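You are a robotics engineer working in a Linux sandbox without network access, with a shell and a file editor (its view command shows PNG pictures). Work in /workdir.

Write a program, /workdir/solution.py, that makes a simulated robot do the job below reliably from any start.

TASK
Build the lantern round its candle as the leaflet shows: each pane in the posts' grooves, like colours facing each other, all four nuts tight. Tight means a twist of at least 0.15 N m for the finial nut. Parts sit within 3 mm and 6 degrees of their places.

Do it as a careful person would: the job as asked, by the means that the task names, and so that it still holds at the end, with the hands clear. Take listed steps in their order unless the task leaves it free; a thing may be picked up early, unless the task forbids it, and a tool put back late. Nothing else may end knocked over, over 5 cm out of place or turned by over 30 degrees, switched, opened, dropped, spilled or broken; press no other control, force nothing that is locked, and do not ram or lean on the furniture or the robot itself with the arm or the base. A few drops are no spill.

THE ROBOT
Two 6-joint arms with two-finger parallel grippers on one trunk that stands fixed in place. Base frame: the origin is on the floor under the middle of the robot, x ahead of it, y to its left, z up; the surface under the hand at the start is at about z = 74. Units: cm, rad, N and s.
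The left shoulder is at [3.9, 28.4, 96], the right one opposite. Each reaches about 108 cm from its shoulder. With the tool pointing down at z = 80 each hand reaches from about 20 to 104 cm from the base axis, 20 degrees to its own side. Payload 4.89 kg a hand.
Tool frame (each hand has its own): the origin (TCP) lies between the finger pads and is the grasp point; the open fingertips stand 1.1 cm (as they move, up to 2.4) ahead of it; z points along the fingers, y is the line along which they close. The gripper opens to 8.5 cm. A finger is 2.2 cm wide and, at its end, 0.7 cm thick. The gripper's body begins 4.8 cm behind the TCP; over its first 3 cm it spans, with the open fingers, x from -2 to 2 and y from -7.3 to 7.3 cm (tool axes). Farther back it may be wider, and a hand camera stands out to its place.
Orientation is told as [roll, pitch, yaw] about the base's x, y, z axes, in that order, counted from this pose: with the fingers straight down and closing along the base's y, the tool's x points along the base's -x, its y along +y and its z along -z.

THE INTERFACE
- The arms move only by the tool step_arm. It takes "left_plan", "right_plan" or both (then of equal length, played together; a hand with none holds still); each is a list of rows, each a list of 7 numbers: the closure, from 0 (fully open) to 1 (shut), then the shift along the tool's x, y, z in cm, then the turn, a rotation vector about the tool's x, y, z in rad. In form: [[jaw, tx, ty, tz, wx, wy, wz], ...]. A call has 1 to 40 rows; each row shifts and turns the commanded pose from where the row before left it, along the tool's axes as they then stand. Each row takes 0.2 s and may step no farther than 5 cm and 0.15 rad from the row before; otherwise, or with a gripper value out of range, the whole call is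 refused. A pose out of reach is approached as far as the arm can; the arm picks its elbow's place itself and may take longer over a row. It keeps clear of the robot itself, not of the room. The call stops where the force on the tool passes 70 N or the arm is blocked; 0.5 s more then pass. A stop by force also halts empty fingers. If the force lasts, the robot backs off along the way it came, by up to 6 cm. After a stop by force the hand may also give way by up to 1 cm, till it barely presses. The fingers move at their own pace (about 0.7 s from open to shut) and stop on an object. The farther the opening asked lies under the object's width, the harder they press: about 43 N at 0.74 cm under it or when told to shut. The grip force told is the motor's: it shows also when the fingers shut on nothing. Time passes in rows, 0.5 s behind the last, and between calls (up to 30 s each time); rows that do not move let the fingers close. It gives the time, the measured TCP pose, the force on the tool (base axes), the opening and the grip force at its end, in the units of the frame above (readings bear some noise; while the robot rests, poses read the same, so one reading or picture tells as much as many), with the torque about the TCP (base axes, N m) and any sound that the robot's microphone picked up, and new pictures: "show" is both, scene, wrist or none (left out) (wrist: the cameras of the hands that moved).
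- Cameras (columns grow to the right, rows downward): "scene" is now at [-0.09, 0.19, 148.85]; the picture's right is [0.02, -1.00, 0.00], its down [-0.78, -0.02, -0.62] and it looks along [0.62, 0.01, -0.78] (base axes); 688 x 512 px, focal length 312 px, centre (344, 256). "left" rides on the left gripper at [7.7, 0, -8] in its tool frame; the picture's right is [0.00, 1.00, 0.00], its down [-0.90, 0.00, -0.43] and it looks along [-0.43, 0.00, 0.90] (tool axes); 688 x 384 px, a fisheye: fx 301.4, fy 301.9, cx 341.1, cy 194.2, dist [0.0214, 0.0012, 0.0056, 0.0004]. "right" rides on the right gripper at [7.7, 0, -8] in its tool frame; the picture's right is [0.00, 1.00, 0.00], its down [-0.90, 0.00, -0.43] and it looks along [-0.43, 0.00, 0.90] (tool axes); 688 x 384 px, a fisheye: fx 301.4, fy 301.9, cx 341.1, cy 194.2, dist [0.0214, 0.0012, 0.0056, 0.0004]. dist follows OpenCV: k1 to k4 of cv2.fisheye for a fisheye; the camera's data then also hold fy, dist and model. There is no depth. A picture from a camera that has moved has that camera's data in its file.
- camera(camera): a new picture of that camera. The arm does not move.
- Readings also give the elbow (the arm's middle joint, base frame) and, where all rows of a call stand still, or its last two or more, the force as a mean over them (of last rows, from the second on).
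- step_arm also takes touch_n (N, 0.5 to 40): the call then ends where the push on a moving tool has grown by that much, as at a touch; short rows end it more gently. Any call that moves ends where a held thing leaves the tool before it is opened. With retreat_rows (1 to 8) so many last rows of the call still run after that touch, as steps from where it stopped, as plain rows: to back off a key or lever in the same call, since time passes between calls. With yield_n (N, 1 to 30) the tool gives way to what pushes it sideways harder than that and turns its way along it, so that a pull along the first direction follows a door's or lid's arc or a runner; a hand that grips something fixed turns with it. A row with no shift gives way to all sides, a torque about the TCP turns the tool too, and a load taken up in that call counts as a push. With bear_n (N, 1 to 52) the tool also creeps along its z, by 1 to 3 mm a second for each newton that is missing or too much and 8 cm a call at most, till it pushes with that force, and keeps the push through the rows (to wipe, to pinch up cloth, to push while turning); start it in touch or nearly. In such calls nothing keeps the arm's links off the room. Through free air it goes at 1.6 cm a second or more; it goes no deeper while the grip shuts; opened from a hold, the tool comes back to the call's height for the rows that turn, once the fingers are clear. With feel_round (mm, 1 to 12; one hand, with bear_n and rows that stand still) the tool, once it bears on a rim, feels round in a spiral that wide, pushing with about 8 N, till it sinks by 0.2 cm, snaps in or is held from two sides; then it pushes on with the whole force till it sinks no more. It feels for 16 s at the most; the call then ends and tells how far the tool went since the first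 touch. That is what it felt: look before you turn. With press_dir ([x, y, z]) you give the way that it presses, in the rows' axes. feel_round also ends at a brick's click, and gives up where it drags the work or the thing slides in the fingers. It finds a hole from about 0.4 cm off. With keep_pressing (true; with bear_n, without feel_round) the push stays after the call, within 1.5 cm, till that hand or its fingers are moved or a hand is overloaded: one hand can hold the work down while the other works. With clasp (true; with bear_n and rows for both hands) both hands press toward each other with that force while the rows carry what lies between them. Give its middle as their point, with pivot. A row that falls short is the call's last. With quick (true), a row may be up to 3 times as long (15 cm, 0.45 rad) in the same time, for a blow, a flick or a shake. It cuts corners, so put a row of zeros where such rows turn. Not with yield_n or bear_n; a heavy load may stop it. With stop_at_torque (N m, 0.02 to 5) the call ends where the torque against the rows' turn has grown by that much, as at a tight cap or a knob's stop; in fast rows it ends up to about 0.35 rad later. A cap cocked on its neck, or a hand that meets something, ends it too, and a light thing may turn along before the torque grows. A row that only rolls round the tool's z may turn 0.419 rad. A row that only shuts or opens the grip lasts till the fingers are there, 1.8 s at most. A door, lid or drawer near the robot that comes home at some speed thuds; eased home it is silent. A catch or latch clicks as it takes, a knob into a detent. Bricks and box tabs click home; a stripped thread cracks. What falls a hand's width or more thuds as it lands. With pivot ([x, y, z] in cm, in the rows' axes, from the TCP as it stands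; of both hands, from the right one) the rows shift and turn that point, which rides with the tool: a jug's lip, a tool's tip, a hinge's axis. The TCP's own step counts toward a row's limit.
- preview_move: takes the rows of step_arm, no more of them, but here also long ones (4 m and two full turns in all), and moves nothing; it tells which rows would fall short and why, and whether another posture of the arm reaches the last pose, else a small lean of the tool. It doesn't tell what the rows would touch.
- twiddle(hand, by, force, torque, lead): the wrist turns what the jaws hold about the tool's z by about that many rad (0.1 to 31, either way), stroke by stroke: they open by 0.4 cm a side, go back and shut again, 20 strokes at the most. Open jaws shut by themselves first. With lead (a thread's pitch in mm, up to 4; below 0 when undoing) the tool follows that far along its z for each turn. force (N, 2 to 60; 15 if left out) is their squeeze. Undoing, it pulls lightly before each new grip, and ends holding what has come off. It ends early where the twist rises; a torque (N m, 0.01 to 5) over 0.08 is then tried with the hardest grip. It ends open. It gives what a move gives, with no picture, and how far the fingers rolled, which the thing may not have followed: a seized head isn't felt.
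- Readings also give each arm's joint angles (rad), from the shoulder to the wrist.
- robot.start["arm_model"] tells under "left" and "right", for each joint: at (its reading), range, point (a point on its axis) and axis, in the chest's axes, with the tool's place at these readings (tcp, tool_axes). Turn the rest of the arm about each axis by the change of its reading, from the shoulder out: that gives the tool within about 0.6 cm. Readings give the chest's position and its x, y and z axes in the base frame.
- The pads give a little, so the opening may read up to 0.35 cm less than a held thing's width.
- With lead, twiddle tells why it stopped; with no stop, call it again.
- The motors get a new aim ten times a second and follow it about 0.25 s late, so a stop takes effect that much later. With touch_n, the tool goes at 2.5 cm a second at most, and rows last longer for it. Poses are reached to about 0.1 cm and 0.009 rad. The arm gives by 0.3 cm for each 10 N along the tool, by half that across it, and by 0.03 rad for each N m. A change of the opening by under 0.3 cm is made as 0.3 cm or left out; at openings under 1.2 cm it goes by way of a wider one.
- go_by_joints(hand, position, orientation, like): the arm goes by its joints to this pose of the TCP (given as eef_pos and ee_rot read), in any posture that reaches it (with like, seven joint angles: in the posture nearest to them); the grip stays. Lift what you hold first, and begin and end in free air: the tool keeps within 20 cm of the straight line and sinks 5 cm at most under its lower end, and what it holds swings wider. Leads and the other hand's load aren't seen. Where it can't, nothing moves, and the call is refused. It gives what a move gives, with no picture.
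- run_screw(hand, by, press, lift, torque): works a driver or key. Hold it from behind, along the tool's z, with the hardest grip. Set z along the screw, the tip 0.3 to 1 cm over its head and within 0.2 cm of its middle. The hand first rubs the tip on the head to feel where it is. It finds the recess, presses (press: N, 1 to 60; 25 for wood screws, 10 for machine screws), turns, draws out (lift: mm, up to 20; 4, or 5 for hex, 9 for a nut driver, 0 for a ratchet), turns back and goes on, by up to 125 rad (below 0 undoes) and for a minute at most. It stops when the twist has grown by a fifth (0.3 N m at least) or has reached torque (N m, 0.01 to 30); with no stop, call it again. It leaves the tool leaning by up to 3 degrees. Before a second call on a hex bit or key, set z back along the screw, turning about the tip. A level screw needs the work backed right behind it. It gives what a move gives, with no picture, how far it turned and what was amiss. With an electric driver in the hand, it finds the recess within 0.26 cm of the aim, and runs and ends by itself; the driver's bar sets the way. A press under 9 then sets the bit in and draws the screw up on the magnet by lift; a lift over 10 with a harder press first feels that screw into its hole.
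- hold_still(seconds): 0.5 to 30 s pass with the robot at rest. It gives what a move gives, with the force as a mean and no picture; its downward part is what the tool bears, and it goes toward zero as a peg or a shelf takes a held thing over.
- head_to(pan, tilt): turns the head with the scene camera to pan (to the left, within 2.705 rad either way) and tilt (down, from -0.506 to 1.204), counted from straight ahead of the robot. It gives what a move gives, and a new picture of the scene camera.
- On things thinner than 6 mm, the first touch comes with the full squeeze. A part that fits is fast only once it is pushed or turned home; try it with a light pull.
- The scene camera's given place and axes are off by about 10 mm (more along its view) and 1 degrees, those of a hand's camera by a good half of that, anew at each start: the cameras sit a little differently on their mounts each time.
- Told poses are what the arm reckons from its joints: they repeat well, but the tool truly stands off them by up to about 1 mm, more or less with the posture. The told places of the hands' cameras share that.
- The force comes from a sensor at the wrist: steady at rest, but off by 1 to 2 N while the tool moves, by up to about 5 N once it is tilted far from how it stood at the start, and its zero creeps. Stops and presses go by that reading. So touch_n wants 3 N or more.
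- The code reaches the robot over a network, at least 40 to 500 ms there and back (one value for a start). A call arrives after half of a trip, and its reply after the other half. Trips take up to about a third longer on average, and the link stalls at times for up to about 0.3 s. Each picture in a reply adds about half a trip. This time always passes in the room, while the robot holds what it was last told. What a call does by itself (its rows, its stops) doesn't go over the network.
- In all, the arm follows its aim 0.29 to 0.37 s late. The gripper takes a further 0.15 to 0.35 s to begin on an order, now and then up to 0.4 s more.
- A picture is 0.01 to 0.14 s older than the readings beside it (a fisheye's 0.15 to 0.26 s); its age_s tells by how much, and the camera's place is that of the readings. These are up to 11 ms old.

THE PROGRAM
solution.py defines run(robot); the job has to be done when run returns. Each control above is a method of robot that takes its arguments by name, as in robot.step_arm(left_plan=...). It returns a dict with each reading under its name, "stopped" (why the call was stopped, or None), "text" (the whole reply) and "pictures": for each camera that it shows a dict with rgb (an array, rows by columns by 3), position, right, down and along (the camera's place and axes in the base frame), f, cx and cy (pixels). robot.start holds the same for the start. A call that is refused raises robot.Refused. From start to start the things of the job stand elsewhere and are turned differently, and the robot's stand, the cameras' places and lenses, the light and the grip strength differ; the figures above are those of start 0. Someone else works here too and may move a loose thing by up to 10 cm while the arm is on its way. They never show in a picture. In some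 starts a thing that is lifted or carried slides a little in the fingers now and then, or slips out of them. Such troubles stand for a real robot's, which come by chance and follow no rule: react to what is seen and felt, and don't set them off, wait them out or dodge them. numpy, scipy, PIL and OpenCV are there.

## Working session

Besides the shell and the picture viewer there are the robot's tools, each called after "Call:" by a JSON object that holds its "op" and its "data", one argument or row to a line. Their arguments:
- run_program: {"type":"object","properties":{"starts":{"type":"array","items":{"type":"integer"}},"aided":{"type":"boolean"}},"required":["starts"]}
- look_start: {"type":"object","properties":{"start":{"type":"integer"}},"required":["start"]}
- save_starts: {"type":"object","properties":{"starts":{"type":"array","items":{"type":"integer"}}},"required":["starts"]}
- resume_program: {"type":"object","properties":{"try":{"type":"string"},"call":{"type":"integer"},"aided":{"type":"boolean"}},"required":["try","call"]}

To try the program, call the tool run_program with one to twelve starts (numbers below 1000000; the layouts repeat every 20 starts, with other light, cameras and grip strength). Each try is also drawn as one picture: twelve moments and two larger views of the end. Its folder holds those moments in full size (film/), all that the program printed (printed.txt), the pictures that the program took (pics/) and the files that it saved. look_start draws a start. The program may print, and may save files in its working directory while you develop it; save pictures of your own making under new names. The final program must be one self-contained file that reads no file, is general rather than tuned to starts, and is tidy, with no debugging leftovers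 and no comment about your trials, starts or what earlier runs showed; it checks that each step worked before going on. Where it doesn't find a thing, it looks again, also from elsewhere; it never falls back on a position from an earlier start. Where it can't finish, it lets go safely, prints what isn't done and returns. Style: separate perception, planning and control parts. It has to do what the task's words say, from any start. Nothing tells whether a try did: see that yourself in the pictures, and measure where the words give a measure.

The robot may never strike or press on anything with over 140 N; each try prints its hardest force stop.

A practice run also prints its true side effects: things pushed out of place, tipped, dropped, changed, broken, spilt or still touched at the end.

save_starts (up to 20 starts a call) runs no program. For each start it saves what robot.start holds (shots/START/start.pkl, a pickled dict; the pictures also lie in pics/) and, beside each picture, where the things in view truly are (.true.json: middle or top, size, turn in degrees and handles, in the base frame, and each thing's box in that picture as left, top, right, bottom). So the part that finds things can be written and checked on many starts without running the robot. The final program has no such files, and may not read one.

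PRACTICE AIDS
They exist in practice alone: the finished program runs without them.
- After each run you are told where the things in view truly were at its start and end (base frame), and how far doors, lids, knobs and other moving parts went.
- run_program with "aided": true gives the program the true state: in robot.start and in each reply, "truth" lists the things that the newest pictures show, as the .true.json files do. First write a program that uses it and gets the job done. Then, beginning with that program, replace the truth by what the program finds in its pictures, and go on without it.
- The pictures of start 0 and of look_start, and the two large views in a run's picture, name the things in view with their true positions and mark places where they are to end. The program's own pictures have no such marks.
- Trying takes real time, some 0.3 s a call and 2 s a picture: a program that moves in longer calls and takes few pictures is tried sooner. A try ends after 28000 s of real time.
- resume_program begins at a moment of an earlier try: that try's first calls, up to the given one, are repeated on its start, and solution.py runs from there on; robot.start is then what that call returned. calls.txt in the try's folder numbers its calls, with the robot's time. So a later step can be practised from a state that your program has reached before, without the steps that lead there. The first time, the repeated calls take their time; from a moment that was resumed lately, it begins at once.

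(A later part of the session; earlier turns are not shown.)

```bash
cd /workdir && cat src/c_measure.py
```

```text
from c_find import *
# =============================================================================
# Perception: measuring things from close by
# =============================================================================

EDGES = {"base": base_edges, "candle": candle_edges, "post": post_edges, "roof": roof_edges, "nut": nut_edges,
         "amber pane": lambda eye: pane_edges(eye, AMBER), "violet pane": lambda eye: pane_edges(eye, VIOLET)}
ROUND = ("candle", "nut")
SOUND = 0.7


def hidden_by(things, eye, points):
    hidden = np.zeros(len(points), bool)
    for thing in things:
        for solid in thing.solids:
            hidden |= solid.hides(eye, points)
    return hidden


def group_edges(members, screens=()):
    """One edge model for things whose poses are given in a common frame; the screens only hide edges."""
    def model(eye):
        edges = Edges()
        for member in members:
            own = EDGES[member.name](carry_points(inverse(member.pose), eye))
            own.rows[:, :3] = own.rows[:, :3] @ member.pose[:3, :3].T
            own.rows[:, 0] += member.pose[:3, 3]
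            others = [other for other in (*members, *screens) if other is not member]
            keep = ~hidden_by(others, eye, own.rows[:, 0] + 0.02 * UP)
            edges.rows = np.concatenate([edges.rows, own.rows[keep]])
            edges.names = np.concatenate([edges.names, own.names[keep]])
        return edges
    return model


def soundness(fit):
    """The share of the edges that were met. Of a pane, which is seen edge on, the top's sides and ends tell most."""
    return (fit.share() + fit.share("side") + fit.share("end")) / 3 if "end" in fit.names else fit.share()


def fit_resting(views, thing, others, leeway):
    """Fits a thing that stands or lies within about the leeway of its supposed place.

    Returns how well that bears it out, and its pose. A pane may lean in its slot, and a candle's brim is rounded.
    """
    frame = upright(thing.pose[:3, 3], yaw_of(thing.pose))
    member = Thing(thing.kind, inverse(frame) @ thing.pose, thing.colour)
    model = standing_candle_edges if thing.kind == "candle" and not thing.toppled else group_edges([member])
    reaches = (10, 6, 3, 2.5) if thing.kind == "candle" else (10, 6, 3, 1.5, 1.5)
    lean, turn = 0.06 * (thing.kind == "pane"), 0 if thing.kind in ROUND and lean_of(thing.pose) < 0.15 else 0.16
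    trials = [(*at, 0, 0, 0) for at in corners(0.7 * leeway)]
    if thing.kind == "post" and not thing.toppled:
        trials += [(0, 0, 0, 0, 0, yaw * leeway) for yaw in (-1.2, -0.6, 0.6, 1.2)]

    def fit(trial):
        return fit_edges(views, model, nudged(frame, np.array(trial, float)), leeway * np.array([1, 1, 0, lean, 0, turn]),
                         reaches, hidden=lambda view, points: hidden_by(others, view.eye, points))

    best = fit([0] * 6)
    if soundness(best) < 0.92:
        best = max([best, *map(fit, trials)], key=soundness)
    return soundness(best), best.pose @ member.pose


def measure_resting(view, thing, others, leeway=0.5):
    """Where a thing stands or lies that is near its supposed place, or None."""
    merit, found = fit_resting([view], thing, others, leeway)
    print(f"      {'toppled' if thing.toppled else 'standing'} {thing.name}: {merit:.2f}", P(inverse(thing.pose) @ found)[[0, 1, 3, 5]]) #DBG
    return found if merit > SOUND else None


def nut_rests(spot):
    """The ways in which a nut can lie on a spot: on its collar, or on collar and cap."""
    return [lying(spot + height * UP, yaw, slope) @ pose(-NUT_HEIGHT / 2 * UP)
            for slope, height in ((0, NUT_RADIUS), NUT_TIPPED) for yaw in np.arange(8) * QUARTER / 2]


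def nut_attitude(views, nut, others):
    """A nut's pose, whether it stands or has toppled, or None. Unless it plainly stands, that takes three views."""
    spot = carry_points(nut.pose, NUT_HEIGHT / 2 * UP)
    spot[2] = ground_under(others, spot)
    merit, standing = fit_resting(views, Thing("nut", upright(spot)), others, 0.5)
    print("      nut stands", round(merit, 2)) #DBG
    if merit > 0.94 and not nut.toppled:
        return standing
    if len(views) < 3:
        return None
    fits = [fit_resting(views, Thing("nut", rest), others, 0.5) for rest in nut_rests(spot)]
    print("      attitude", round(merit, 2), round(max(fit[0] for fit in fits[:8]), 2), round(max(fit[0] for fit in fits[8:]), 2)) #DBG
    merit, found = max((merit + 0.05, standing), *fits, key=lambda fit: fit[0])
    return found if merit > SOUND else None


def wick_on_top(view, candle):
    """Whether a speck shows in the middle of a standing candle's top."""
    x, y = np.meshgrid(*[np.linspace(-1.2, 1.2, 49)] * 2)
    disc = carry_points(candle.pose, np.stack([x, y, np.full_like(x, CANDLE_HEIGHT + 0.2)], -1))
    light = tints(view.colours(view.project(disc)))[..., 2]
    specks = np.abs(cv2.GaussianBlur(light, (0, 0), 1) - cv2.GaussianBlur(light, (0, 0), 4))
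    print("      speck", round(specks[np.hypot(x, y) < 0.6].max() / specks[np.hypot(x, y) > 0.7].mean(), 1)) #DBG
    return specks[np.hypot(x, y) < 0.6].max() > 6 * specks[np.hypot(x, y) > 0.7].mean()


def wick_ahead(views, candle):
    """A lying candle's pose, turned end for end if the wick sticks out more plainly at its foot."""
    def plainness(frame):
        stub = carry_points(frame, np.outer(CANDLE_HEIGHT + np.linspace(0.3, 0.7, 5), UP))
        across = stub + np.linspace(-0.55, 0.55, 23)[:, None, None] * np.cross(frame[:3, 2], UP)
        total = 0.0
        for view in views:
            light = tints(view.colours(view.project(across)))[..., 2]
            left, middle, right = light[:-12], light[6:-6], light[12:]
            total += (np.abs(2 * middle - left - right) - np.abs(left - right)).mean(1).max() * view.sees(stub).all()
        print("      wick", round(total, 2), end="") #DBG
        return total

    return max(candle.pose, candle.end_for_end().pose, key=plainness)


def fit_guess(views, guess, others):
    """Fits a guess at a thing in all directions. Returns how well that bears it out, and the thing."""
    middle = SHAPES[guess.kind][0].height / 2 * UP
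    views = sorted(views, key=lambda view: np.linalg.norm(view.eye - guess.pose[:3, 3]))[:8]
    spread = (0.7, 0.7, 0.7, 0.15, 0.15, 0 if guess.kind in ROUND else 0.25)
    fit = fit_edges(views, EDGES[guess.name], guess.pose, spread, (12, 8, 5, 3, 1.5, 1.5), pivot=middle,
                    hidden=lambda view, points: hidden_by(others, view.eye, points))
    sunk = table_under(others) - SHAPES[guess.kind][0].moved(fit.pose).skin()[:, 2].min()
    print(f"        {guess.name}: {fit.share():.2f} {len(fit.met)} {sunk:.2f}", carry_points(fit.pose, middle), fit.pose[:3, 2]) #DBG
    return fit.met.sum() / (len(fit.met) + 40) - max(sunk - 0.3, 0), Thing(guess.kind, raised(fit.pose, max(sunk, 0)))


def find_stray(views, kind, guesses, others, fell_at):
    """The post or candle that has fallen, or None. The end that lies nearer to where it fell is taken for its foot."""
    merit, thing = max((fit_guess(views, Thing(kind, guess), others) for guess in guesses), key=lambda fit: fit[0])
    if merit < 0.6:
        return None
    if not thing.toppled:
        return Thing(kind, upright(thing.pose[:3, 3], yaw_of(thing.pose)))
    return min(thing, thing.end_for_end(), key=lambda way: gap(way.pose, fell_at))


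def measure_turn(views, post, things):
    """By how much a post that stands among the things is turned from this pose."""
    others = [thing for thing in things if thing.kind != "post" or gap(thing.pose, post) > 1]
    fit = fit_edges(views, post_edges, post, (0.06, 0.06, 0, 0, 0, 0.15),
                    hidden=lambda view, points: hidden_by(others, view.eye, points))
    return yaw_of(inverse(post) @ fit.pose)


def grooves_ahead(views, frame):
    """The post's frame, turned so that the grooves face its x and y, and how clear that is."""
    notch = np.array([[0.66, 0, POST_HEIGHT], [0.76, 0, POST_HEIGHT], [0.86, 0, POST_HEIGHT]])
    depth = np.zeros(4)
    for quarter in range(4):
        side = frame @ upright([0, 0, 0], quarter * QUARTER)
        for view in views:
            middle, left, right = (tints(view.colours(view.project(carry_points(side, notch + [0, y, 0]))))
                                   for y in (0, 0.55, -0.55))
            depth[quarter] += min(np.linalg.norm(middle - flank, axis=1).mean() for flank in (left, right)) / len(views)
    first = int(np.argmax(depth + np.roll(depth, -1)))
    grooved, plain = np.roll(depth, -first).reshape(2, 2)
    return frame @ upright([0, 0, 0], first * QUARTER), float(grooved.min() - plain.max())


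def between_pads(change, spins):
    """The part of a change, in the tool's axes, that a thing clamped between two flat pads can make."""
    return pose(change[:3, 3] * [1, 0, 1], rotation(rotation_vector(change) * [0, 1, spins]))


def fit_held(view, held, drop):
    """Fits a thing, given in the tool's frame, that has sunk in the fingers by about the drop.

    Returns how well that bears it out, and the drop found.
    """
    frame = upright(view.tool[:3, 3], yaw_of(view.tool))
    model = group_edges([Thing(held.kind, inverse(frame) @ view.tool @ held.pose, held.colour)])
    fit = fit_edges([view], model, raised(frame, -drop), (0.03, 0.06, 0.15, 0.005, 0.003, 0.005), (6, 3, 1.5))
    return soundness(fit), frame[2, 3] - fit.pose[2, 3]


def measure_drop(view, held):
    """How far a thing has sunk in the fingers, or None if it has shifted in some other way."""
    merit, drop = fit_held(view, held, 0)
    print(f"      held {held.name}: {merit:.2f} {drop:.2f}") #DBG
    if merit < 0.8:
        deeper = max(fit_held(view, held, guess) for guess in np.arange(0.3, 4, 0.3))
        print(f"      SLID {held.name}: {deeper[0]:.2f} {deeper[1]:.2f}") #DBG
        if deeper[0] > max(0.8, merit + 0.1):
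            merit, drop = deeper
    return drop * (drop > 0.15) if merit > 0.6 else None


def has_sunk(view, held, drop):
    """Whether a thing has rather sunk in the fingers by this drop than not at all."""
    print(f"      sunk {held.name} {drop:.2f}?", fit_held(view, held, drop), fit_held(view, held, 0)) #DBG
    return max(fit_held(view, held, guess) for guess in (0, drop))[1] > drop - 0.3


def fit_lantern(views, base, parts, others, leeway):
    """Fits the base, with the posts and roof that are on it so far. The parts' poses count from the base."""
    rigid = [Thing("base", pose())] + [part for part in parts if part.kind in ("post", "roof")]
    model = group_edges(rigid, [part for part in parts if part not in rigid])
    return fit_edges(views, model, base, (leeway, leeway, 0, 0, 0, 0.1 * leeway), (4 + 8 * leeway, 5, 2.5, 1.5, 1.5),
                     hidden=lambda view, points: hidden_by(others, view.eye, points))


def P(T): return np.r_[T[:3,3],rotation_vector(T)] #DBG
```

```bash
cd /workdir && cat src/g_job.py
```

```text
from f_screw import *
# =============================================================================
# The job
# =============================================================================

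OUTWARD = {"left": 1, "right": -1}
NOMINAL_TABLE = 74.0
SURVEY_SPOTS = ((48, 32), (68, 32), (88, 32), (84, 9), (66, 9), (48, 9))
CALIBRATION_POSES = (((0, 0, 28), 0, 0), ((0, 4, 20), -QUARTER, 0.4), ((0, -4, 19), -QUARTER, -0.45),
                     ((0, 4, 19), QUARTER, -0.45), ((0, 0, 18), QUARTER, 0), ((0, 0, 18), 0, 0))
# Where a part is tried that doesn't go in at once, as x, y and turn. A pane's two ends each seek their own groove.
HOLE_SPOTS = sorted(((0.12 * (n + m % 2 / 2), 0.1 * m, 0) for n, m in product(range(-3, 4), repeat=2)),
                    key=lambda spot: np.hypot(*spot[:2]))[:19]
GROOVE_SPOTS = sorted(((0, 0.05 * (n + m), 0.05 * (n - m) / PANE_HALF) for n, m in product(range(-3, 4), repeat=2)),
                      key=lambda spot: np.hypot(spot[1], 1.6 * PANE_HALF * spot[2]))[:27]
PLACE_TOLERANCE, TURN_TOLERANCE = 0.3, np.radians(4)
SLIDE_ROOM, HOVER = 2.5, 4.0
TRIES = 8


class Job:
    """Keeps track of what is where, and builds the lantern part by part."""

    def __init__(self, robot):
        self.arms = {side: Arm(robot, side) for side in OUTWARD}
        self.table = NOMINAL_TABLE
        self.bases = {}             # the base's pose as each hand reckons it
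        self.built = {}             # for each filled seat, the part, posed from the base
        self.tight = []             # the seats of the nuts that are tight
        self.loose = []             # all that stands beside the lantern
        self.screwing = None
        self.jostled = False        # whether the lantern may have been pushed since it was last located
        self.table_top = None
        self.let_go_at = pose()     # where a hand last parted with something
        self.surveys = 0

    # ---- what is where

    def lantern(self, side="left"):
        base = self.bases[side]
        return [Thing("base", base)] + [Thing(part.kind, base @ part.pose, part.colour) for part in self.built.values()]

    def things(self, side="left", without=None):
        return [thing for thing in self.loose if thing is not without] + self.lantern(side)

    def planner(self, things=None):
        hands = {side: (arm.reach, arm.aim) for side, arm in self.arms.items()}
        return Planner(hands, self.bases["left"], things or self.things(), self.table_top)

    def move_lantern(self, side, base):
        change = base @ inverse(self.bases[side])
        self.bases = {hand: change @ old for hand, old in self.bases.items()}

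    # ---- moving about

    def safe_height(self, arm, tool):
        if not self.bases:
            return self.table + 22
        return max(safe_height(self.things(), frame, arm.held) for frame in (arm.aim, tool)) + bool(arm.held) * SLIDE_ROOM

    def go(self, arm, tool):
        """Takes this hand to a pose, once the other one is out of the way."""
        for other in self.arms.values():
            if other is not arm:
                self.park(other)
        arm.travel(tool, self.safe_height(arm, tool))

    def park(self, arm):
        rest = tool_pose([45, 50 * OUTWARD[arm.side], self.table + 30])
        if gap(arm.aim, rest) > 1:
            arm.travel(rest, self.safe_height(arm, rest))

    def view_from(self, arm, tool, spare=1.5):
        self.go(arm, arm.reach.within(tool, spare))
        return arm.look()

    # ---- looking

    def survey_views(self, arm):
        """Pictures of the hand's half of the table. Each survey takes them from other places."""
        x, y = ((0, 0), (4, 5), (-4, -4))[self.surveys % 3]
        arm.grip(FULL_OPENING)
        views = [self.view_from(arm, tool_pose([ahead + x, (aside + y) * OUTWARD[arm.side], self.table + 33],
                                               0, -0.2 if ahead < 80 else 0))
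                 for ahead, aside in SURVEY_SPOTS]
        arm.wood = wood_tint(views, self.table)
        for view in views:
            view.wood = arm.wood
        return views

    def survey_both(self):
        views = {side: self.survey_views(arm) for side, arm in self.arms.items()}
        self.surveys += 1
        return views, Evidence(views["left"] + views["right"], self.table)

    def get_bearings(self):
        """Finds the base, calibrates each hand's camera on it, and maps the table."""
        self.bases = {}
        views, evidence = self.survey_both()
        base, bases = Finder(evidence).base(), {}
        if base is None:
            raise Setback("the base isn't to be seen")
        for side in ("right", "left"):
            arm = self.arms[side]
            close = [self.view_from(arm, tool_pose(base[:3, 3] + offset, yaw, tilt))
                     for offset, yaw, tilt in CALIBRATION_POSES]
            fit, arm.mount = calibrate(close + views[side], base)
            print("      calibration", side, fit.share(), P(fit.pose), fit.mount_step) #DBG
            if fit.share() < 0.75:
                raise Setback("the base isn't where it was seen")
            bases[side] = fit.pose
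            for view in views[side]:
                view.camera = view.tool @ arm.mount
        self.bases, self.table = bases, np.mean([base[2, 3] for base in bases.values()])
        self.take_stock(Evidence(views["left"] + views["right"], self.table))

    def take_stock(self, evidence):
        """Lists what stands beside the lantern. Where a part is lacking, it may have fallen."""
        finder, wanted = Finder(evidence), Counter(seat.kind for seat in SEATS if seat not in self.built)
        self.loose, self.table_top = finder.all_round(self.bases["left"], wanted), finder.top
        lacking = wanted - Counter(thing.kind for thing in self.loose)
        for kind, guess in (("candle", finder.stray_candles), ("post", finder.stray_posts)):
            if lacking[kind]:
                stray = find_stray(evidence.views, kind, guess(self.things()), self.things(), self.let_go_at)
                self.loose += [stray] if stray else []
        if lacking["nut"]:
            self.loose += finder.stray_nuts(lacking["nut"], self.things())
        print("\n      stock", [(t.name, *np.round(t.pose[:2, 3], 1).tolist()) for t in self.loose]) #DBG

    def survey(self):
        """Maps the table anew, and follows the lantern if it has been moved."""
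        views, evidence = self.survey_both()
        base, parts, views = self.bases["left"], list(self.built.values()), views["left"] + views["right"]
        fit = fit_lantern(views, base, parts, [], 0.5)
        print("      resurvey", fit.share(), P(inverse(base) @ fit.pose)) #DBG
        found = Finder(evidence).base(any(part.kind == "roof" for part in parts)) if fit.share() < 0.55 else None
        if found is not None:
            guess = upright([*found[:2, 3], base[2, 3]], yaw_of(base) + wrapped(yaw_of(found) - yaw_of(base), QUARTER))
            fit = max(fit, fit_lantern(views, guess, parts, [], 1.5), key=Fit.share)
        if fit.share() >= 0.55 and corner_shift(base, fit.pose) > 0.25:
            self.move_lantern("left", fit.pose)
            self.jostled = True
        self.take_stock(evidence)

    def locate_lantern(self, arm):
        """Measures the lantern's place from three sides. Returns the views."""
        base = self.bases[arm.side]
        spot = [*base[:2, 3], self.safe_height(arm, tool_pose(base[:3, 3])) + 1]
        views = [self.view_from(arm, arm.reach.upright_tool(spot, roll)) for roll in (-2.1, 0, 2.1)]
        fit = fit_lantern(views, base, list(self.built.values()), self.loose, 0.4)
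        print(f"      located {arm.side}: {len(fit.met)} {fit.share():.2f}", P(inverse(base) @ fit.pose)[[0, 1, 5]], self.jostled) #DBG
        if fit.share() >= 0.55:
            self.move_lantern(arm.side, fit.pose)
            self.jostled = False
        return views

    def sight_lantern(self, arm, view):
        """Checks that the lantern stands where it did, as far as the view shows it."""
        base = self.bases[arm.side]
        fit = fit_lantern([view], base, list(self.built.values()), self.loose, 0.2)
        print(f"      lantern: {len(fit.met)} {fit.share():.2f}", P(inverse(base) @ fit.pose)[[0, 1, 5]]) #DBG
        if len(fit.met) >= 30 and (fit.share() < 0.35 or corner_shift(base, fit.pose) > 0.5):
            self.jostled = True
            raise Setback("the lantern isn't where it was")

    def remeasure(self, arm, thing, view):
        found = measure_resting(view, thing, self.things(arm.side, thing))
        if found is None:
            raise Setback(f"the {thing.name} isn't where it was seen")
        thing.pose = found

    def views_of(self, transfer):
        """Looks at the part from the safe height, from up to three sides. Yields the views so far."""
        arm, thing = self.arms[transfer.side], transfer.thing
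        pick, views = thing.pose @ transfer.grip, []
        arm.grip(HANDLING[thing.kind].opening)
        above = arm.reach.within(at_height(pick, self.safe_height(arm, pick) + 1))
        for tool in (above, *(arm.reach.upright_tool(above[:3, 3], roll) @ pose([-4, 0, -2]) for roll in (QUARTER, -QUARTER))):
            views.append(self.view_from(arm, tool))
            if thing.kind != "nut":
                self.remeasure(arm, thing, views[-1])
            yield views

    def look_over(self, transfer):
        """Checks that the part is there, and finds out how a nut rests, where a candle has its wick and a post its grooves."""
        thing, looks = transfer.thing, self.views_of(transfer)
        if thing.kind == "nut":
            poses = (nut_attitude(views, thing, self.things(transfer.side, thing)) for views in looks)
            found = next((found for found in poses if found is not None), None)
            if found is None:
                raise Setback("the nut isn't where it was seen")
            thing.pose = found
        elif thing.kind == "candle" and lean_of(thing.pose) > 1:
            thing.pose = wick_ahead(list(looks)[-1], thing)
        elif thing.kind == "candle" and not thing.toppled:
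            if not any(wick_on_top(views[-1], thing) for views in looks):
                thing.pose = thing.end_for_end().pose
        elif thing.kind == "post" and not thing.toppled:
            for views in looks:
                thing.pose, clarity = grooves_ahead(views, thing.pose)
                print("      grooves", round(clarity, 2)) #DBG
                if clarity > 0.25:
                    break
        else:
            next(looks)

    def confirm(self, arm, part):
        """Looks at a part that was just put down. Returns its pose, or None where it can't be made out."""
        above = at_height(tool_pose(part.pose[:3, 3], yaw_of(arm.aim)), self.safe_height(arm, arm.aim) + 2)
        for tool in (above, above @ pose([-4, 3, -2]), above @ pose([-4, -3, -2])):
            view = self.view_from(arm, tool)
            found = measure_resting(view, part, self.things(arm.side), 0.25)
            if found is not None and (part.kind != "candle" or wick_on_top(view, Thing("candle", found))):
                return found
        return None

    # ---- choosing

    def open_seats(self, name):
        return [seat for seat in SEATS if seat.name == name and seat not in self.built]

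    def next_step(self, parts):
        """The next transfer for these parts; where there is no other, one that leaves the hand hardly any room."""
        planner, seats = self.planner(), self.open_seats(parts[0].name)
        return planner.next_step(parts, seats) or replace(planner, margin=0.05).next_step(parts, seats)

    def settle(self, plan, *arguments):
        """What the plan gives once the thing that it moves has been looked over, or None."""
        seen = []
        while (transfer := plan(*arguments)) and transfer.thing not in seen:
            self.look_over(transfer)
            seen.append(transfer.thing)
        return transfer

    # ---- picking up

    def take(self, arm, thing, grip):
        """Comes down on the thing with open fingers and grips it."""
        pick, handling = thing.pose @ grip, HANDLING[thing.kind]
        arm.move(at_height(pick, thing.top + 3.5))
        if arm.feel(pick):
            raise Setback(f"something is in the way of the {thing.name}")
        arm.grip(0)
        if not handling.width[0] <= arm.opening <= handling.width[1]:
            raise Setback(f"the fingers didn't close on the {thing.name}")
        landing = between_pads(inverse(arm.pose) @ pick, thing.kind == "roof")
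        arm.held = Thing(thing.kind, landing @ inverse(grip), thing.colour)

    def pick_up(self, transfer):
        arm, thing = self.arms[transfer.side], transfer.thing
        arm.grip(HANDLING[thing.kind].opening)
        self.go(arm, at_height(thing.pose @ transfer.grip, thing.top + 5))
        self.remeasure(arm, thing, arm.look())
        self.take(arm, thing, transfer.grip)
        self.loose.remove(thing)
        arm.move(arm.reach.within(raised(arm.aim, 3.2), SPARE_REACH), stride=0.8)

    # ---- putting down

    def hover(self, arm, goal):
        """Holds the load a little above the goal, and allows for how far it has sunk in the fingers.

        Returns the view from there, or None if it's unclear how the load sits.
        """
        view = self.view_from(arm, raised(goal, HOVER) @ inverse(arm.held.pose), SPARE_REACH)
        drop = measure_drop(view, arm.held)
        if drop is None:
            return None
        arm.held.pose = shifted(arm.held.pose, -drop * view.tool[2, :3])
        return view

    def line_up(self, arm, goal):
        """Brings the load's foot just over the place where it meets the lantern on its way to the goal."""
        mouth = at_height(goal, self.bases[arm.side][2, 3] + HANDLING[arm.held.kind].entry)
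        for _ in range(3):
            view = self.hover(arm, mouth)
            if view is None:
                raise Setback(f"the {arm.held.name} has slid in the fingers")
            self.sight_lantern(arm, arm.loaded(view))
            if not arm.feel(raised(mouth, 0.3) @ inverse(arm.held.pose)):
                return arm.centre_load(goal)
            self.jostled = True
        raise Setback(f"something is in the way of the {arm.held.name}")

    def enter(self, arm, goal):
        """Dips the load's foot from just over its entry into its hole or grooves, trying spot after spot round the goal."""
        top, start = arm.aim[2, 3], arm.height_over(goal)
        for x, y, turn in GROOVE_SPOTS if arm.held.kind == "pane" else HOLE_SPOTS:
            arm.centre_load(goal @ upright([x, y, 0], turn))
            if not arm.feel(raised(arm.aim, -min(1.5, start + 0.4)), 4, 0.15) or arm.height_over(goal) < max(start - 1, 0.35):
                return
            print("      caught at", np.round([x, y, turn * 4.5, arm.height_over(goal)], 2)) #DBG
            self.jostled = True
            arm.follow(at_height(arm.aim, top))
        raise Setback(f"the {arm.held.name} doesn't go in")

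    def lower(self, arm, goal):
        """Lets the load down its rod or grooves till it stands."""
        for force in (6, 9, 12):
            if arm.height_over(goal) < 0.35:
                break
            if not arm.feel(raised(arm.aim, -max(arm.height_over(goal) - 1, 0)), force):
                arm.feel(raised(arm.aim, -arm.height_over(goal) - 1), force, 0.15)
            print("      lowered", force, round(arm.height_over(goal), 2), arm.force) #DBG
        if arm.height_over(goal) > 0.5 and not has_sunk(arm.look(), arm.held, arm.height_over(goal)):
            raise Setback(f"the {arm.held.name} doesn't go all the way down")

    def put_on(self, arm, goal):
        """Puts the load into its place in the lantern; a nut is started on its thread."""
        if arm.held.kind == "nut":
            self.screwing = Screwing(arm)
            turn = yaw_of(self.screwing.wound_up(goal[:3, 3]) @ arm.held.pose)
            self.line_up(arm, upright(goal[:3, 3], turn))
            self.screwing.start()
        else:
            self.line_up(arm, goal)
            self.enter(arm, goal)
            self.lower(arm, goal)

    def set_down(self, arm, goal):
        """Stands or lays the load on the table, by touch."""
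        self.hover(arm, raised(goal, 2))
        tool = goal @ inverse(arm.held.pose)
        if not arm.feel(raised(tool, 0.8), 6):
            arm.feel(raised(tool, -0.8), 4, 0.15)

    def slot_in(self, arm, goal):
        """Puts a pane into a slot of the rack, by touch."""
        self.hover(arm, raised(goal, PANE_HEIGHT))
        arm.feel(raised(goal, RACK_TOP - RACK_FLOOR + 0.3) @ inverse(arm.held.pose))
        self.enter(arm, goal)
        self.lower(arm, goal)

    def put_back(self, arm, thing):
        """Returns the load to where it was taken from; a post is stood on the table instead."""
        self.rise(arm)
        goals, base = [thing.pose], self.bases[arm.side]
        if thing.kind == "post":
            goals = [base @ seat.pose for seat in self.planner().open_spots(thing)
                     if clearance(arm.reach, base @ seat.pose @ inverse(arm.held.pose), arm.held, self.things()) > 0.4] + goals
        (self.slot_in if thing.kind == "pane" else self.set_down)(arm, goals[0])
        arm.release(HANDLING[thing.kind].opening - 0.4)

    def rise(self, arm):
        height = max(arm.aim[2, 3], self.safe_height(arm, arm.aim))
        arm.follow(arm.reach.within(at_height(arm.aim, height), SPARE_REACH), stride=1.5)

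    # ---- the whole

    def bring(self, transfer):
        """Carries out a transfer. Returns the part as it then stands."""
        arm, thing = self.arms[transfer.side], transfer.thing
        print(f"   t={arm.reading['time_s']} {transfer.side} {thing.name} from", thing.pose[:2, 3], "yaw", round(yaw_of(thing.pose @ transfer.grip), 2), "tilt", round(lean_of(transfer.grip), 2), "to", transfer.place[:3, 3]) #DBG
        if self.jostled or thing.kind == "pane":
            self.locate_lantern(arm)
        part = Thing(thing.kind, self.bases[arm.side] @ transfer.place, thing.colour)
        try:
            self.pick_up(transfer)
            (self.put_on if transfer.seat in SEATS else self.set_down)(arm, part.pose)
        except Setback:
            if arm.held:
                print("      putting back") #DBG
                self.put_back(arm, thing)
            elif gap(arm.aim @ inverse(transfer.grip), part.pose) < 1:      # lost right over its place: it may be in
                arm.release(HANDLING[thing.kind].opening - 0.4)
                found = self.confirm(arm, part)
                if found is not None:
                    return Thing(part.kind, found, part.colour)
            raise
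        finally:
            self.let_go_at = arm.aim
        arm.release(HANDLING[thing.kind].opening - 0.4)
        if thing.kind != "nut" or transfer.seat not in SEATS:
            if self.jostled:
                self.locate_lantern(arm)
                part.pose = self.bases[arm.side] @ transfer.place
            found = self.confirm(arm, part)
            part.pose = part.pose if found is None else found
        return part

    def fill(self, name):
        """Puts one more part of this name into the lantern. Returns its seat."""
        parts = sorted((thing for thing in self.loose if thing.name == name), key=lambda thing: -thing.pose[0, 3])
        if not parts:
            raise Setback(f"no {name} is to be seen")
        for _ in range(7):
            transfer = self.settle(self.next_step, parts)
            if transfer is None:
                raise Setback(f"no hand can get at the {name}")
            part, base = self.bring(transfer), self.bases[transfer.side]
            miss = inverse(base @ transfer.place) @ part.pose
            print("      seated", P(miss)[[0, 1, 5]]) #DBG
            if transfer.seat in SEATS and gap(miss, pose()) < PLACE_TOLERANCE and abs(yaw_of(miss)) < TURN_TOLERANCE:
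                self.built[transfer.seat] = Thing(part.kind, transfer.place @ miss if name == "roof" else transfer.place, part.colour)
                return transfer.seat
            self.loose.append(part)
            parts = [part] if part.name == name else parts
        raise Setback(f"the {name} doesn't come to sit right")

    def turn_post(self, post, turn):
        """Turns a post of the lantern a little, by shifting a pane that stands in its groove."""
        seat = min((seat for seat in self.built if seat.kind == "pane"), key=lambda seat: gap(seat.pose, post.pose))
        base = self.bases["left"]
        pane = Thing("pane", base @ seat.pose, seat.colour)
        others = [thing for thing in self.things() if thing.kind != "pane" or gap(thing.pose, pane.pose) > 1]
        transfer = self.planner(others).assembly(pane, [seat])
        if transfer is None:
            raise Setback("no hand can square the post")
        arm = self.arms[transfer.side]
        goal = self.bases[arm.side] @ seat.pose
        push = np.cross(np.sign(turn) * UP, goal[:3, 3] - (self.bases[arm.side] @ post.pose)[:3, 3]) / ROD_OFFSET
        arm.grip(HANDLING["pane"].opening)
        self.go(arm, raised(goal @ transfer.grip, 5))
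        self.take(arm, Thing("pane", goal, seat.colour), transfer.grip)
        arm.centre_load(shifted(goal, GROOVE_PLAY * push))
        arm.centre_load(goal)
        arm.release(HANDLING["pane"].opening - 0.4)

    def square_posts(self):
        """Checks that the panes have left the posts square, and sets them right if not."""
        arm, posts = self.arms["right"], [seat for seat in SEATS if seat.kind == "post"]
        for _ in range(5):
            views = self.locate_lantern(arm)
            turns = {post: measure_turn(views, self.bases[arm.side] @ post.pose, self.lantern(arm.side)) for post in posts}
            print("      turns", np.degrees(list(turns.values()))) #DBG
            worst = max(posts, key=lambda post: abs(turns[post]))
            if abs(turns[worst]) < TURN_TOLERANCE:
                return
            self.turn_post(worst, -turns[worst])
        print("A post stays a little out of square.")

    def fasten(self, seat):
        """Screws the nut that was last put on tight."""
        arm = self.screwing.arm
        position = (self.bases[arm.side] @ seat.pose @ grip_on(*HANDLING["nut"].contacts, HANDLING["nut"].ahead))[:3, 3]
        if np.linalg.norm(arm.aim[:3, 3] - position) > 1.5:
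            arm.release(HANDLING["nut"].opening)
            self.go(arm, self.screwing.wound_up(position + 3.5 * UP))
            if arm.feel(self.screwing.wound_up(position)):
                raise Setback("something is in the way of the nut")
        self.screwing.finish(position)
        self.tight.append(seat)

    def free_the_nuts(self):
        """Moves those nuts into the open that the finished lantern would keep the hands from."""
        base, seats = self.bases["left"], self.open_seats("nut")
        finished = [Thing("base", base)] + [Thing(seat.kind, base @ seat.pose) for seat in SEATS if seat.kind != "nut"]
        fixtures = [thing for thing in self.loose if thing.kind in ("leaflet", "board", "rack")]
        for nut in [thing for thing in self.loose if thing.kind == "nut" and gap(thing.pose, base) < 18]:
            if not self.planner(finished + fixtures).assembly(nut, seats):
                transfer = self.settle(lambda: self.planner().aside(nut))
                if transfer:
                    self.loose.append(self.bring(transfer))

    def free_hands(self):
        """Opens and raises the hands; what one still holds is first stood on whatever lies below it."""
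        for arm in self.arms.values():
            if arm.held:
                arm.feel(at_height(arm.aim, self.table), 4)
            if arm.jaw == 1:
                arm.release(min(arm.opening + 1.5, FULL_OPENING))
            self.rise(arm)

    def persist(self, step, *arguments):
        """Carries out a step; after a setback it looks round afresh and tries again."""
        for attempt in range(TRIES):
            try:
                if attempt:
                    self.free_hands()
                    if self.bases:
                        self.survey()
                return step(*arguments)
            except Setback as setback:
                if attempt == TRIES - 1:
                    raise
                print(f"Looking again: {setback}.")

    def build(self):
        self.persist(self.get_bearings)
        for name in [seat.name for seat in SEATS]:
            if name == "roof":
                self.persist(self.square_posts)
            seat = self.persist(self.fill, name)
            if name == "candle":
                self.persist(self.free_the_nuts)
            if name == "nut":
                self.persist(self.fasten, seat)

    def undone(self):
        return [seat.name for seat in SEATS if seat not in (self.tight if seat.kind == "nut" else self.built)]

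    def withdraw(self):
        self.free_hands()
        for arm in self.arms.values():
            self.park(arm)


def run(robot):
    job = Job(robot)
    try:
        job.build()
        print("The lantern is built, and its four nuts are tight.")
    except (Setback, robot.Refused) as setback:
        print(f"Stopping: {setback}. Not done: {', '.join(job.undone())}.")
    try:
        job.withdraw()
    except (Setback, robot.Refused) as setback:
        print(f"The hands couldn't be drawn back: {setback}.")
```

```bash
cd /workdir && cat src/e_control.py src/f_screw.py && cat m69.py && cat ov.py && cat dbg.py
```

```text
from d_plan import *
# =============================================================================
# Control: one arm
# =============================================================================


class Setback(Exception):
    """A step didn't work out, and is to be tried anew after a fresh look."""


class Arm:
    """Moves one hand through poses, grips, and takes the hand's pictures."""

    STILL = [0.0] * 6

    def __init__(self, robot, side):
        self.robot, self.side = robot, side
        self.reach = Reach(robot.start, side)
        self.mount, self.wood = NOMINAL_MOUNT, None
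        self.reading = robot.start
        self.aim = self.pose
        self.jaw = 0.0
        self.held = None            # the thing in the fingers, posed in the tool's frame

    @property
    def pose(self):
        axes = Rotation.from_euler("xyz", self.reading[self.side + "_ee_rot"]).as_matrix()
        return pose(self.reading[self.side + "_eef_pos"], axes @ FINGERS_DOWN)

    @property
    def opening(self):
        return self.reading[self.side + "_width"]

    @property
    def force(self):
        return np.array(self.reading.get(self.side + "_mean force", self.reading[self.side + "_ft_force"]))

    @property
    def twist(self):
        return self.reading[self.side + "_moment"][2]

    @property
    def wrist_angle(self):
        return self.reading[self.side + "_joint angles"][-1]

    @property
    def load_pose(self):
        return self.pose @ self.held.pose

    def height_over(self, goal):
        """How far the load's foot is above the goal."""
        return self.load_pose[2, 3] - goal[2, 3]

    def send(self, rows, **options):
        """Plays rows. Returns why the call was stopped, or None."""
        plan = [[float(value) for value in (self.jaw, *row)] for row in rows]
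        self.reading = self.robot.step_arm(**{self.side + "_plan": plan}, **options)
        self.aim = self.pose
        self.check_hold()
        return self.reading["stopped"]

    def check_hold(self):
        if self.held and self.opening < HANDLING[self.held.kind].width[0] - 0.03:
            name, self.held = self.held.name, None
            raise Setback(f"the {name} left the {self.side} hand")

    def follow(self, *targets, stride=4.0, **options):
        """Goes through the targets. Returns why it stopped early, or None."""
        frames = [self.aim]
        for target in targets:
            frames += self.reach.path(frames[-1], target, stride)
        steps = [inverse(before) @ after for before, after in zip(frames, frames[1:])]
        rows = [[*step[:3, 3], *rotation_vector(step)] for step in steps] + [self.STILL] * 2
        for first in range(0, len(rows), 40):
            stopped = self.send(rows[first:first + 40], **options)
            if stopped:
                return stopped
        self.aim = frames[-1]
        return None

    def move(self, *targets, stride=4.0):
        """Goes through free air."""
        for _ in range(3):
            stopped = self.follow(*targets, stride=stride)
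            if stopped:
                raise Setback(f"the {self.side} hand was stopped: {stopped}")
            miss = inverse(self.aim) @ self.pose
            if np.linalg.norm(miss[:3, 3]) < 0.12 and np.linalg.norm(rotation_vector(miss)) < 0.012:
                return
            self.aim, targets = self.pose, targets[-1:]
        if np.linalg.norm(miss[:3, 3]) > 0.5:
            raise Setback(f"the {self.side} hand fell short of its aim")

    def travel(self, target, height):
        """Goes up to the height, across, and down to the target."""
        ends = [self.reach.within(at_height(frame, max(height, frame[2, 3])), SPARE_REACH) for frame in (self.aim, target)]
        self.move(*[frame for frame, end in zip(ends, (self.aim, target)) if frame[2, 3] > end[2, 3] + 0.05], target)

    def feel(self, target, force=5.0, stride=0.45):
        """Goes slowly to the target. True if it touched something on the way."""
        return self.follow(target, stride=stride, touch_n=force) is not None

    def centre_load(self, goal):
        """Takes out what the arm missed in landing, so that the load's foot is right over the goal."""
        for _ in range(3):
            foot = upright(self.load_pose[:3, 3], yaw_of(self.load_pose))
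            wanted = upright([*goal[:2, 3], foot[2, 3]], yaw_of(goal))
            if gap(foot, wanted) < 0.035 and abs(yaw_of(inverse(foot) @ wanted)) < 0.005:
                return
            self.follow(wanted @ inverse(foot) @ self.aim)

    def grip(self, opening):
        aim, self.jaw = self.aim, float(np.clip(1 - opening / FULL_OPENING, 0, 1))
        if not self.send([self.STILL]):
            self.aim = aim

    def release(self, opening):
        self.held = None
        self.grip(opening)

    def look(self):
        picture = self.robot.camera(camera=self.side)["pictures"][self.side]
        view = View(picture, self.pose[:3, 3], self.mount, self.opening)
        view.wood = self.wood
        return view

    def loaded(self, view):
        """The view, with what the hand's load hides left out."""
        view.load = [solid.moved(view.tool) for solid in self.held.solids] if self.held else []
        return view
from e_control import *
# =============================================================================
# Control: screwing a nut on
# =============================================================================


class Screwing:
    """Screws one nut down its rod, stroke by stroke, and counts how far it has turned."""

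    WOUND_UP, ROLL_STEP, STROKE_STEPS = 2.5, 0.4, 13
    PITCH, LEAST_TURN = 0.1, 30.0
    SNUG, TIGHT, TIGHT_ENOUGH = 0.12, 0.3, 0.22
    CLEAR = 3.4

    def __init__(self, arm):
        self.arm, self.turned = arm, 0.0

    def wound_up(self, position):
        """The upright tool at this position, with the wrist turned back for a stroke."""
        return self.arm.reach.upright_tool(position, self.WOUND_UP)

    def stroke(self, lead=0.0, **options):
        """Turns clockwise as far as the wrist goes. True if the twist stopped it."""
        arm, before = self.arm, self.arm.wrist_angle
        row = [0, 0, lead * self.ROLL_STEP / (2 * np.pi), 0, 0, self.ROLL_STEP]
        stopped = arm.send([row] * self.STROKE_STEPS + [arm.STILL], stop_at_torque=self.SNUG, **options)
        print("      stroke", round(arm.wrist_angle - before, 2), arm.pose[:3, 3], arm.force, arm.twist, arm.opening, stopped) #DBG
        self.turned += abs(arm.wrist_angle - before)
        return stopped is not None

    def start(self):
        """Lowers the nut from just over the rod's tip, gives it a first turn, and tries it with a light pull."""
        arm, self.turned = self.arm, 0.0
        if not arm.feel(raised(arm.aim, -1.0), 3, 0.1):
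            raise Setback("the nut didn't meet its rod")
        print("      nut touch", arm.load_pose[:3, 3]) #DBG
        self.stroke(bear_n=3)
        arm.move(raised(arm.aim, 0.1))
        caught = arm.feel(raised(arm.aim, 0.4), 3, 0.05)
        print("      pull", caught, arm.pose[:3, 3], arm.force) #DBG
        if not caught:
            raise Setback("the nut hasn't caught its thread")

    def grip_anew(self, tool):
        """Lets go of the nut, turns to the tool pose and grips again. Returns the twist read with open fingers."""
        arm = self.arm
        arm.release(self.CLEAR)
        back = arm.reach.unwound_yaw(tool) - arm.reach.unwound_yaw(arm.pose)
        count = int(abs(back) / self.ROLL_STEP) + 1
        arm.send([[0, 0, 0, 0, 0, -back / count]] * count + [arm.STILL])
        arm.move(tool)
        idle = arm.twist
        arm.grip(0)
        if arm.opening < HANDLING["nut"].width[0]:
            raise Setback("the nut isn't on its rod")
        return idle

    def tighten(self, position):
        """Turns on in small steps. True once the nut holds against the twist; pads that slip round it give less."""
        arm = self.arm
        idle = self.grip_anew(arm.reach.upright_tool(position, 1.5))
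        for step in range(30):
            arm.send([[0, 0, 0, 0, 0, 0.03]] * 2 + [arm.STILL] * 2)
            print("      tighten", round(arm.twist - idle, 2), end="") #DBG
            if abs(arm.twist - idle) >= (self.TIGHT if step < 14 else self.TIGHT_ENOUGH):
                return True
        return False

    def finish(self, position):
        """Runs the nut down, with the TCP at the position, tightens it and lets go."""
        for _ in range(14):
            self.grip_anew(self.wound_up(position))
            if self.stroke(self.PITCH) and self.turned > self.LEAST_TURN and self.tighten(position):
                print("\n      turned", self.turned) #DBG
                self.arm.release(self.CLEAR)
                return
        raise Setback("the nut doesn't come tight")
from lg import *
from c_measure import *
def helds(kind,runs=(20,21,22,23,25)):
  for run in runs:
    for d in sorted(glob.glob(f'runs/{run:03d}_start*')):
      s=int(d.split('start')[1])
      for e in entries(run,s):
        if e['what']=='held' and e['name'].endswith(kind):
            v=lv((run,s),e['n']); yield (run,s,e['n']),v,Thing(*v.held)
def drops(v,h,spread,reaches=(4,2,1.5)):
    model=group_edges([h]); down=-v.tool[2,:3]; out=[]
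    for d in np.arange(0,4.1,.3):
        st=nudged(v.tool,np.r_[d*down,0,0,0])
        f=fit_edges([v],model,st,spread,reaches); p=P(inverse(v.tool)@f.pose); out.append((soundness(f),p[:3]@down,p))
    return out
if __name__=='__main__':
  for k,v,h in helds('pane'):
    model=group_edges([h])
    f=fit_edges([v],model,v.tool,(0.03,0.05,0.03,0.005,0.003,0.005),(3,2,1.5))
    o=drops(v,h,(.03,.06,.15,.005,.003,.005))
    near=max([0]+[x[0] for x in o if abs(x[1])<.2]); far=max([(0,0)]+[x for x in o if x[1]>=.2],key=lambda x:x[0])
    if soundness(f)<.9 or far[0]>.75: print(k,h.colour,'tilt %.1f'%lean_of(v.tool),'steady %.2f (%.2f %.2f %.2f)'%(soundness(f),f.share(),f.share('side'),f.share('end')),'near %.2f far %.2f at %.2f'%(near,*far[:2]))
import sys,glob,pickle
sys.path.insert(0,'/workdir/src')
from b_fit import *
from vw import grid
np.set_printoptions(precision=3,suppress=True,linewidth=170)
def P(T): return np.r_[T[:3,3],rotation_vector(T)]
def rdir(r): return glob.glob(f'/workdir/runs/{r:03d}_*')[0]
def lv(r,n):
    d=pickle.load(open(f'{rdir(r)}/view{n:03d}.pkl','rb')); v=View.__new__(View); v.load=[]; v.__dict__.update(d); v.rgb=v.rgb.astype(np.float32); return v
def show(v,box=None,f=3,fits=(),g=.6,at=None,size=(160,160)):
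    if at is not None:
        c=v.project(np.array(at,float)); box=(int(np.clip(c[0]-size[0]/2,0,688-size[0])),int(np.clip(c[1]-size[1]/2,0,v.rgb.shape[0]-size[1])),*size)
    x0,y0,w,h=box or (0,0,688,v.rgb.shape[0])
    a=(255*(np.clip(v.rgb[y0:y0+h,x0:x0+w,::-1],0,255)/255.)**g).astype(np.uint8)
    a=cv2.resize(a,None,fx=f,fy=f,interpolation=cv2.INTER_CUBIC)
    for model,T in fits:
        e=model(carry_points(inverse(T),v.eye)); W=carry_points(T,e.rows[:,0]); s=v.sees(W)
        for p,ok in zip(v.project(W),s):
            q=((p-[x0,y0]+.5)*f-.5)
            cv2.circle(a,(int(round(q[0])),int(round(q[1]))),1,(0,0,255) if ok else (255,128,0),-1)
    return a
def rdir(r): return glob.glob(f'/workdir/runs/{r:03d}_*')[0] if isinstance(r,int) else f'/workdir/runs/{r[0]:03d}_start{r[1]}'
import pickle as _pk, inspect as _in
np.set_printoptions(precision=3,suppress=True,linewidth=170)
_look=Arm.look; _N=[0]
def _look2(self):
    v=_look(self)
    d=dict(v.__dict__); d['rgb']=v.rgb.astype(np.uint8); d['side']=self.side; d['by']=[f.function for f in _in.stack()[1:5]]; d['t']=self.reading['time_s']; d['held']=self.held and (self.held.kind,self.held.pose.copy(),self.held.colour)
    _pk.dump(d,open('view%03d.pkl'%_N[0],'wb'))
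    if 'survey_views' not in d['by'] and 'get_bearings' not in d['by']: print('   [view %d t=%.0f %s]'%(_N[0],d['t'],d['by'][d['by'][0]=='view_from']),end='')
    _N[0]+=1
    return v
Arm.look=_look2
import builtins as _b, io as _io
def print(*a,**k):
    s=_io.StringIO(); _b.print(*a,file=s,**k); s=s.getvalue()
    open('log.txt','a').write(s)
    if s.startswith(('Trying','Looking','Stopping','The ')): _b.print(s[:110],end='' if len(s)<=110 else '\n')
```

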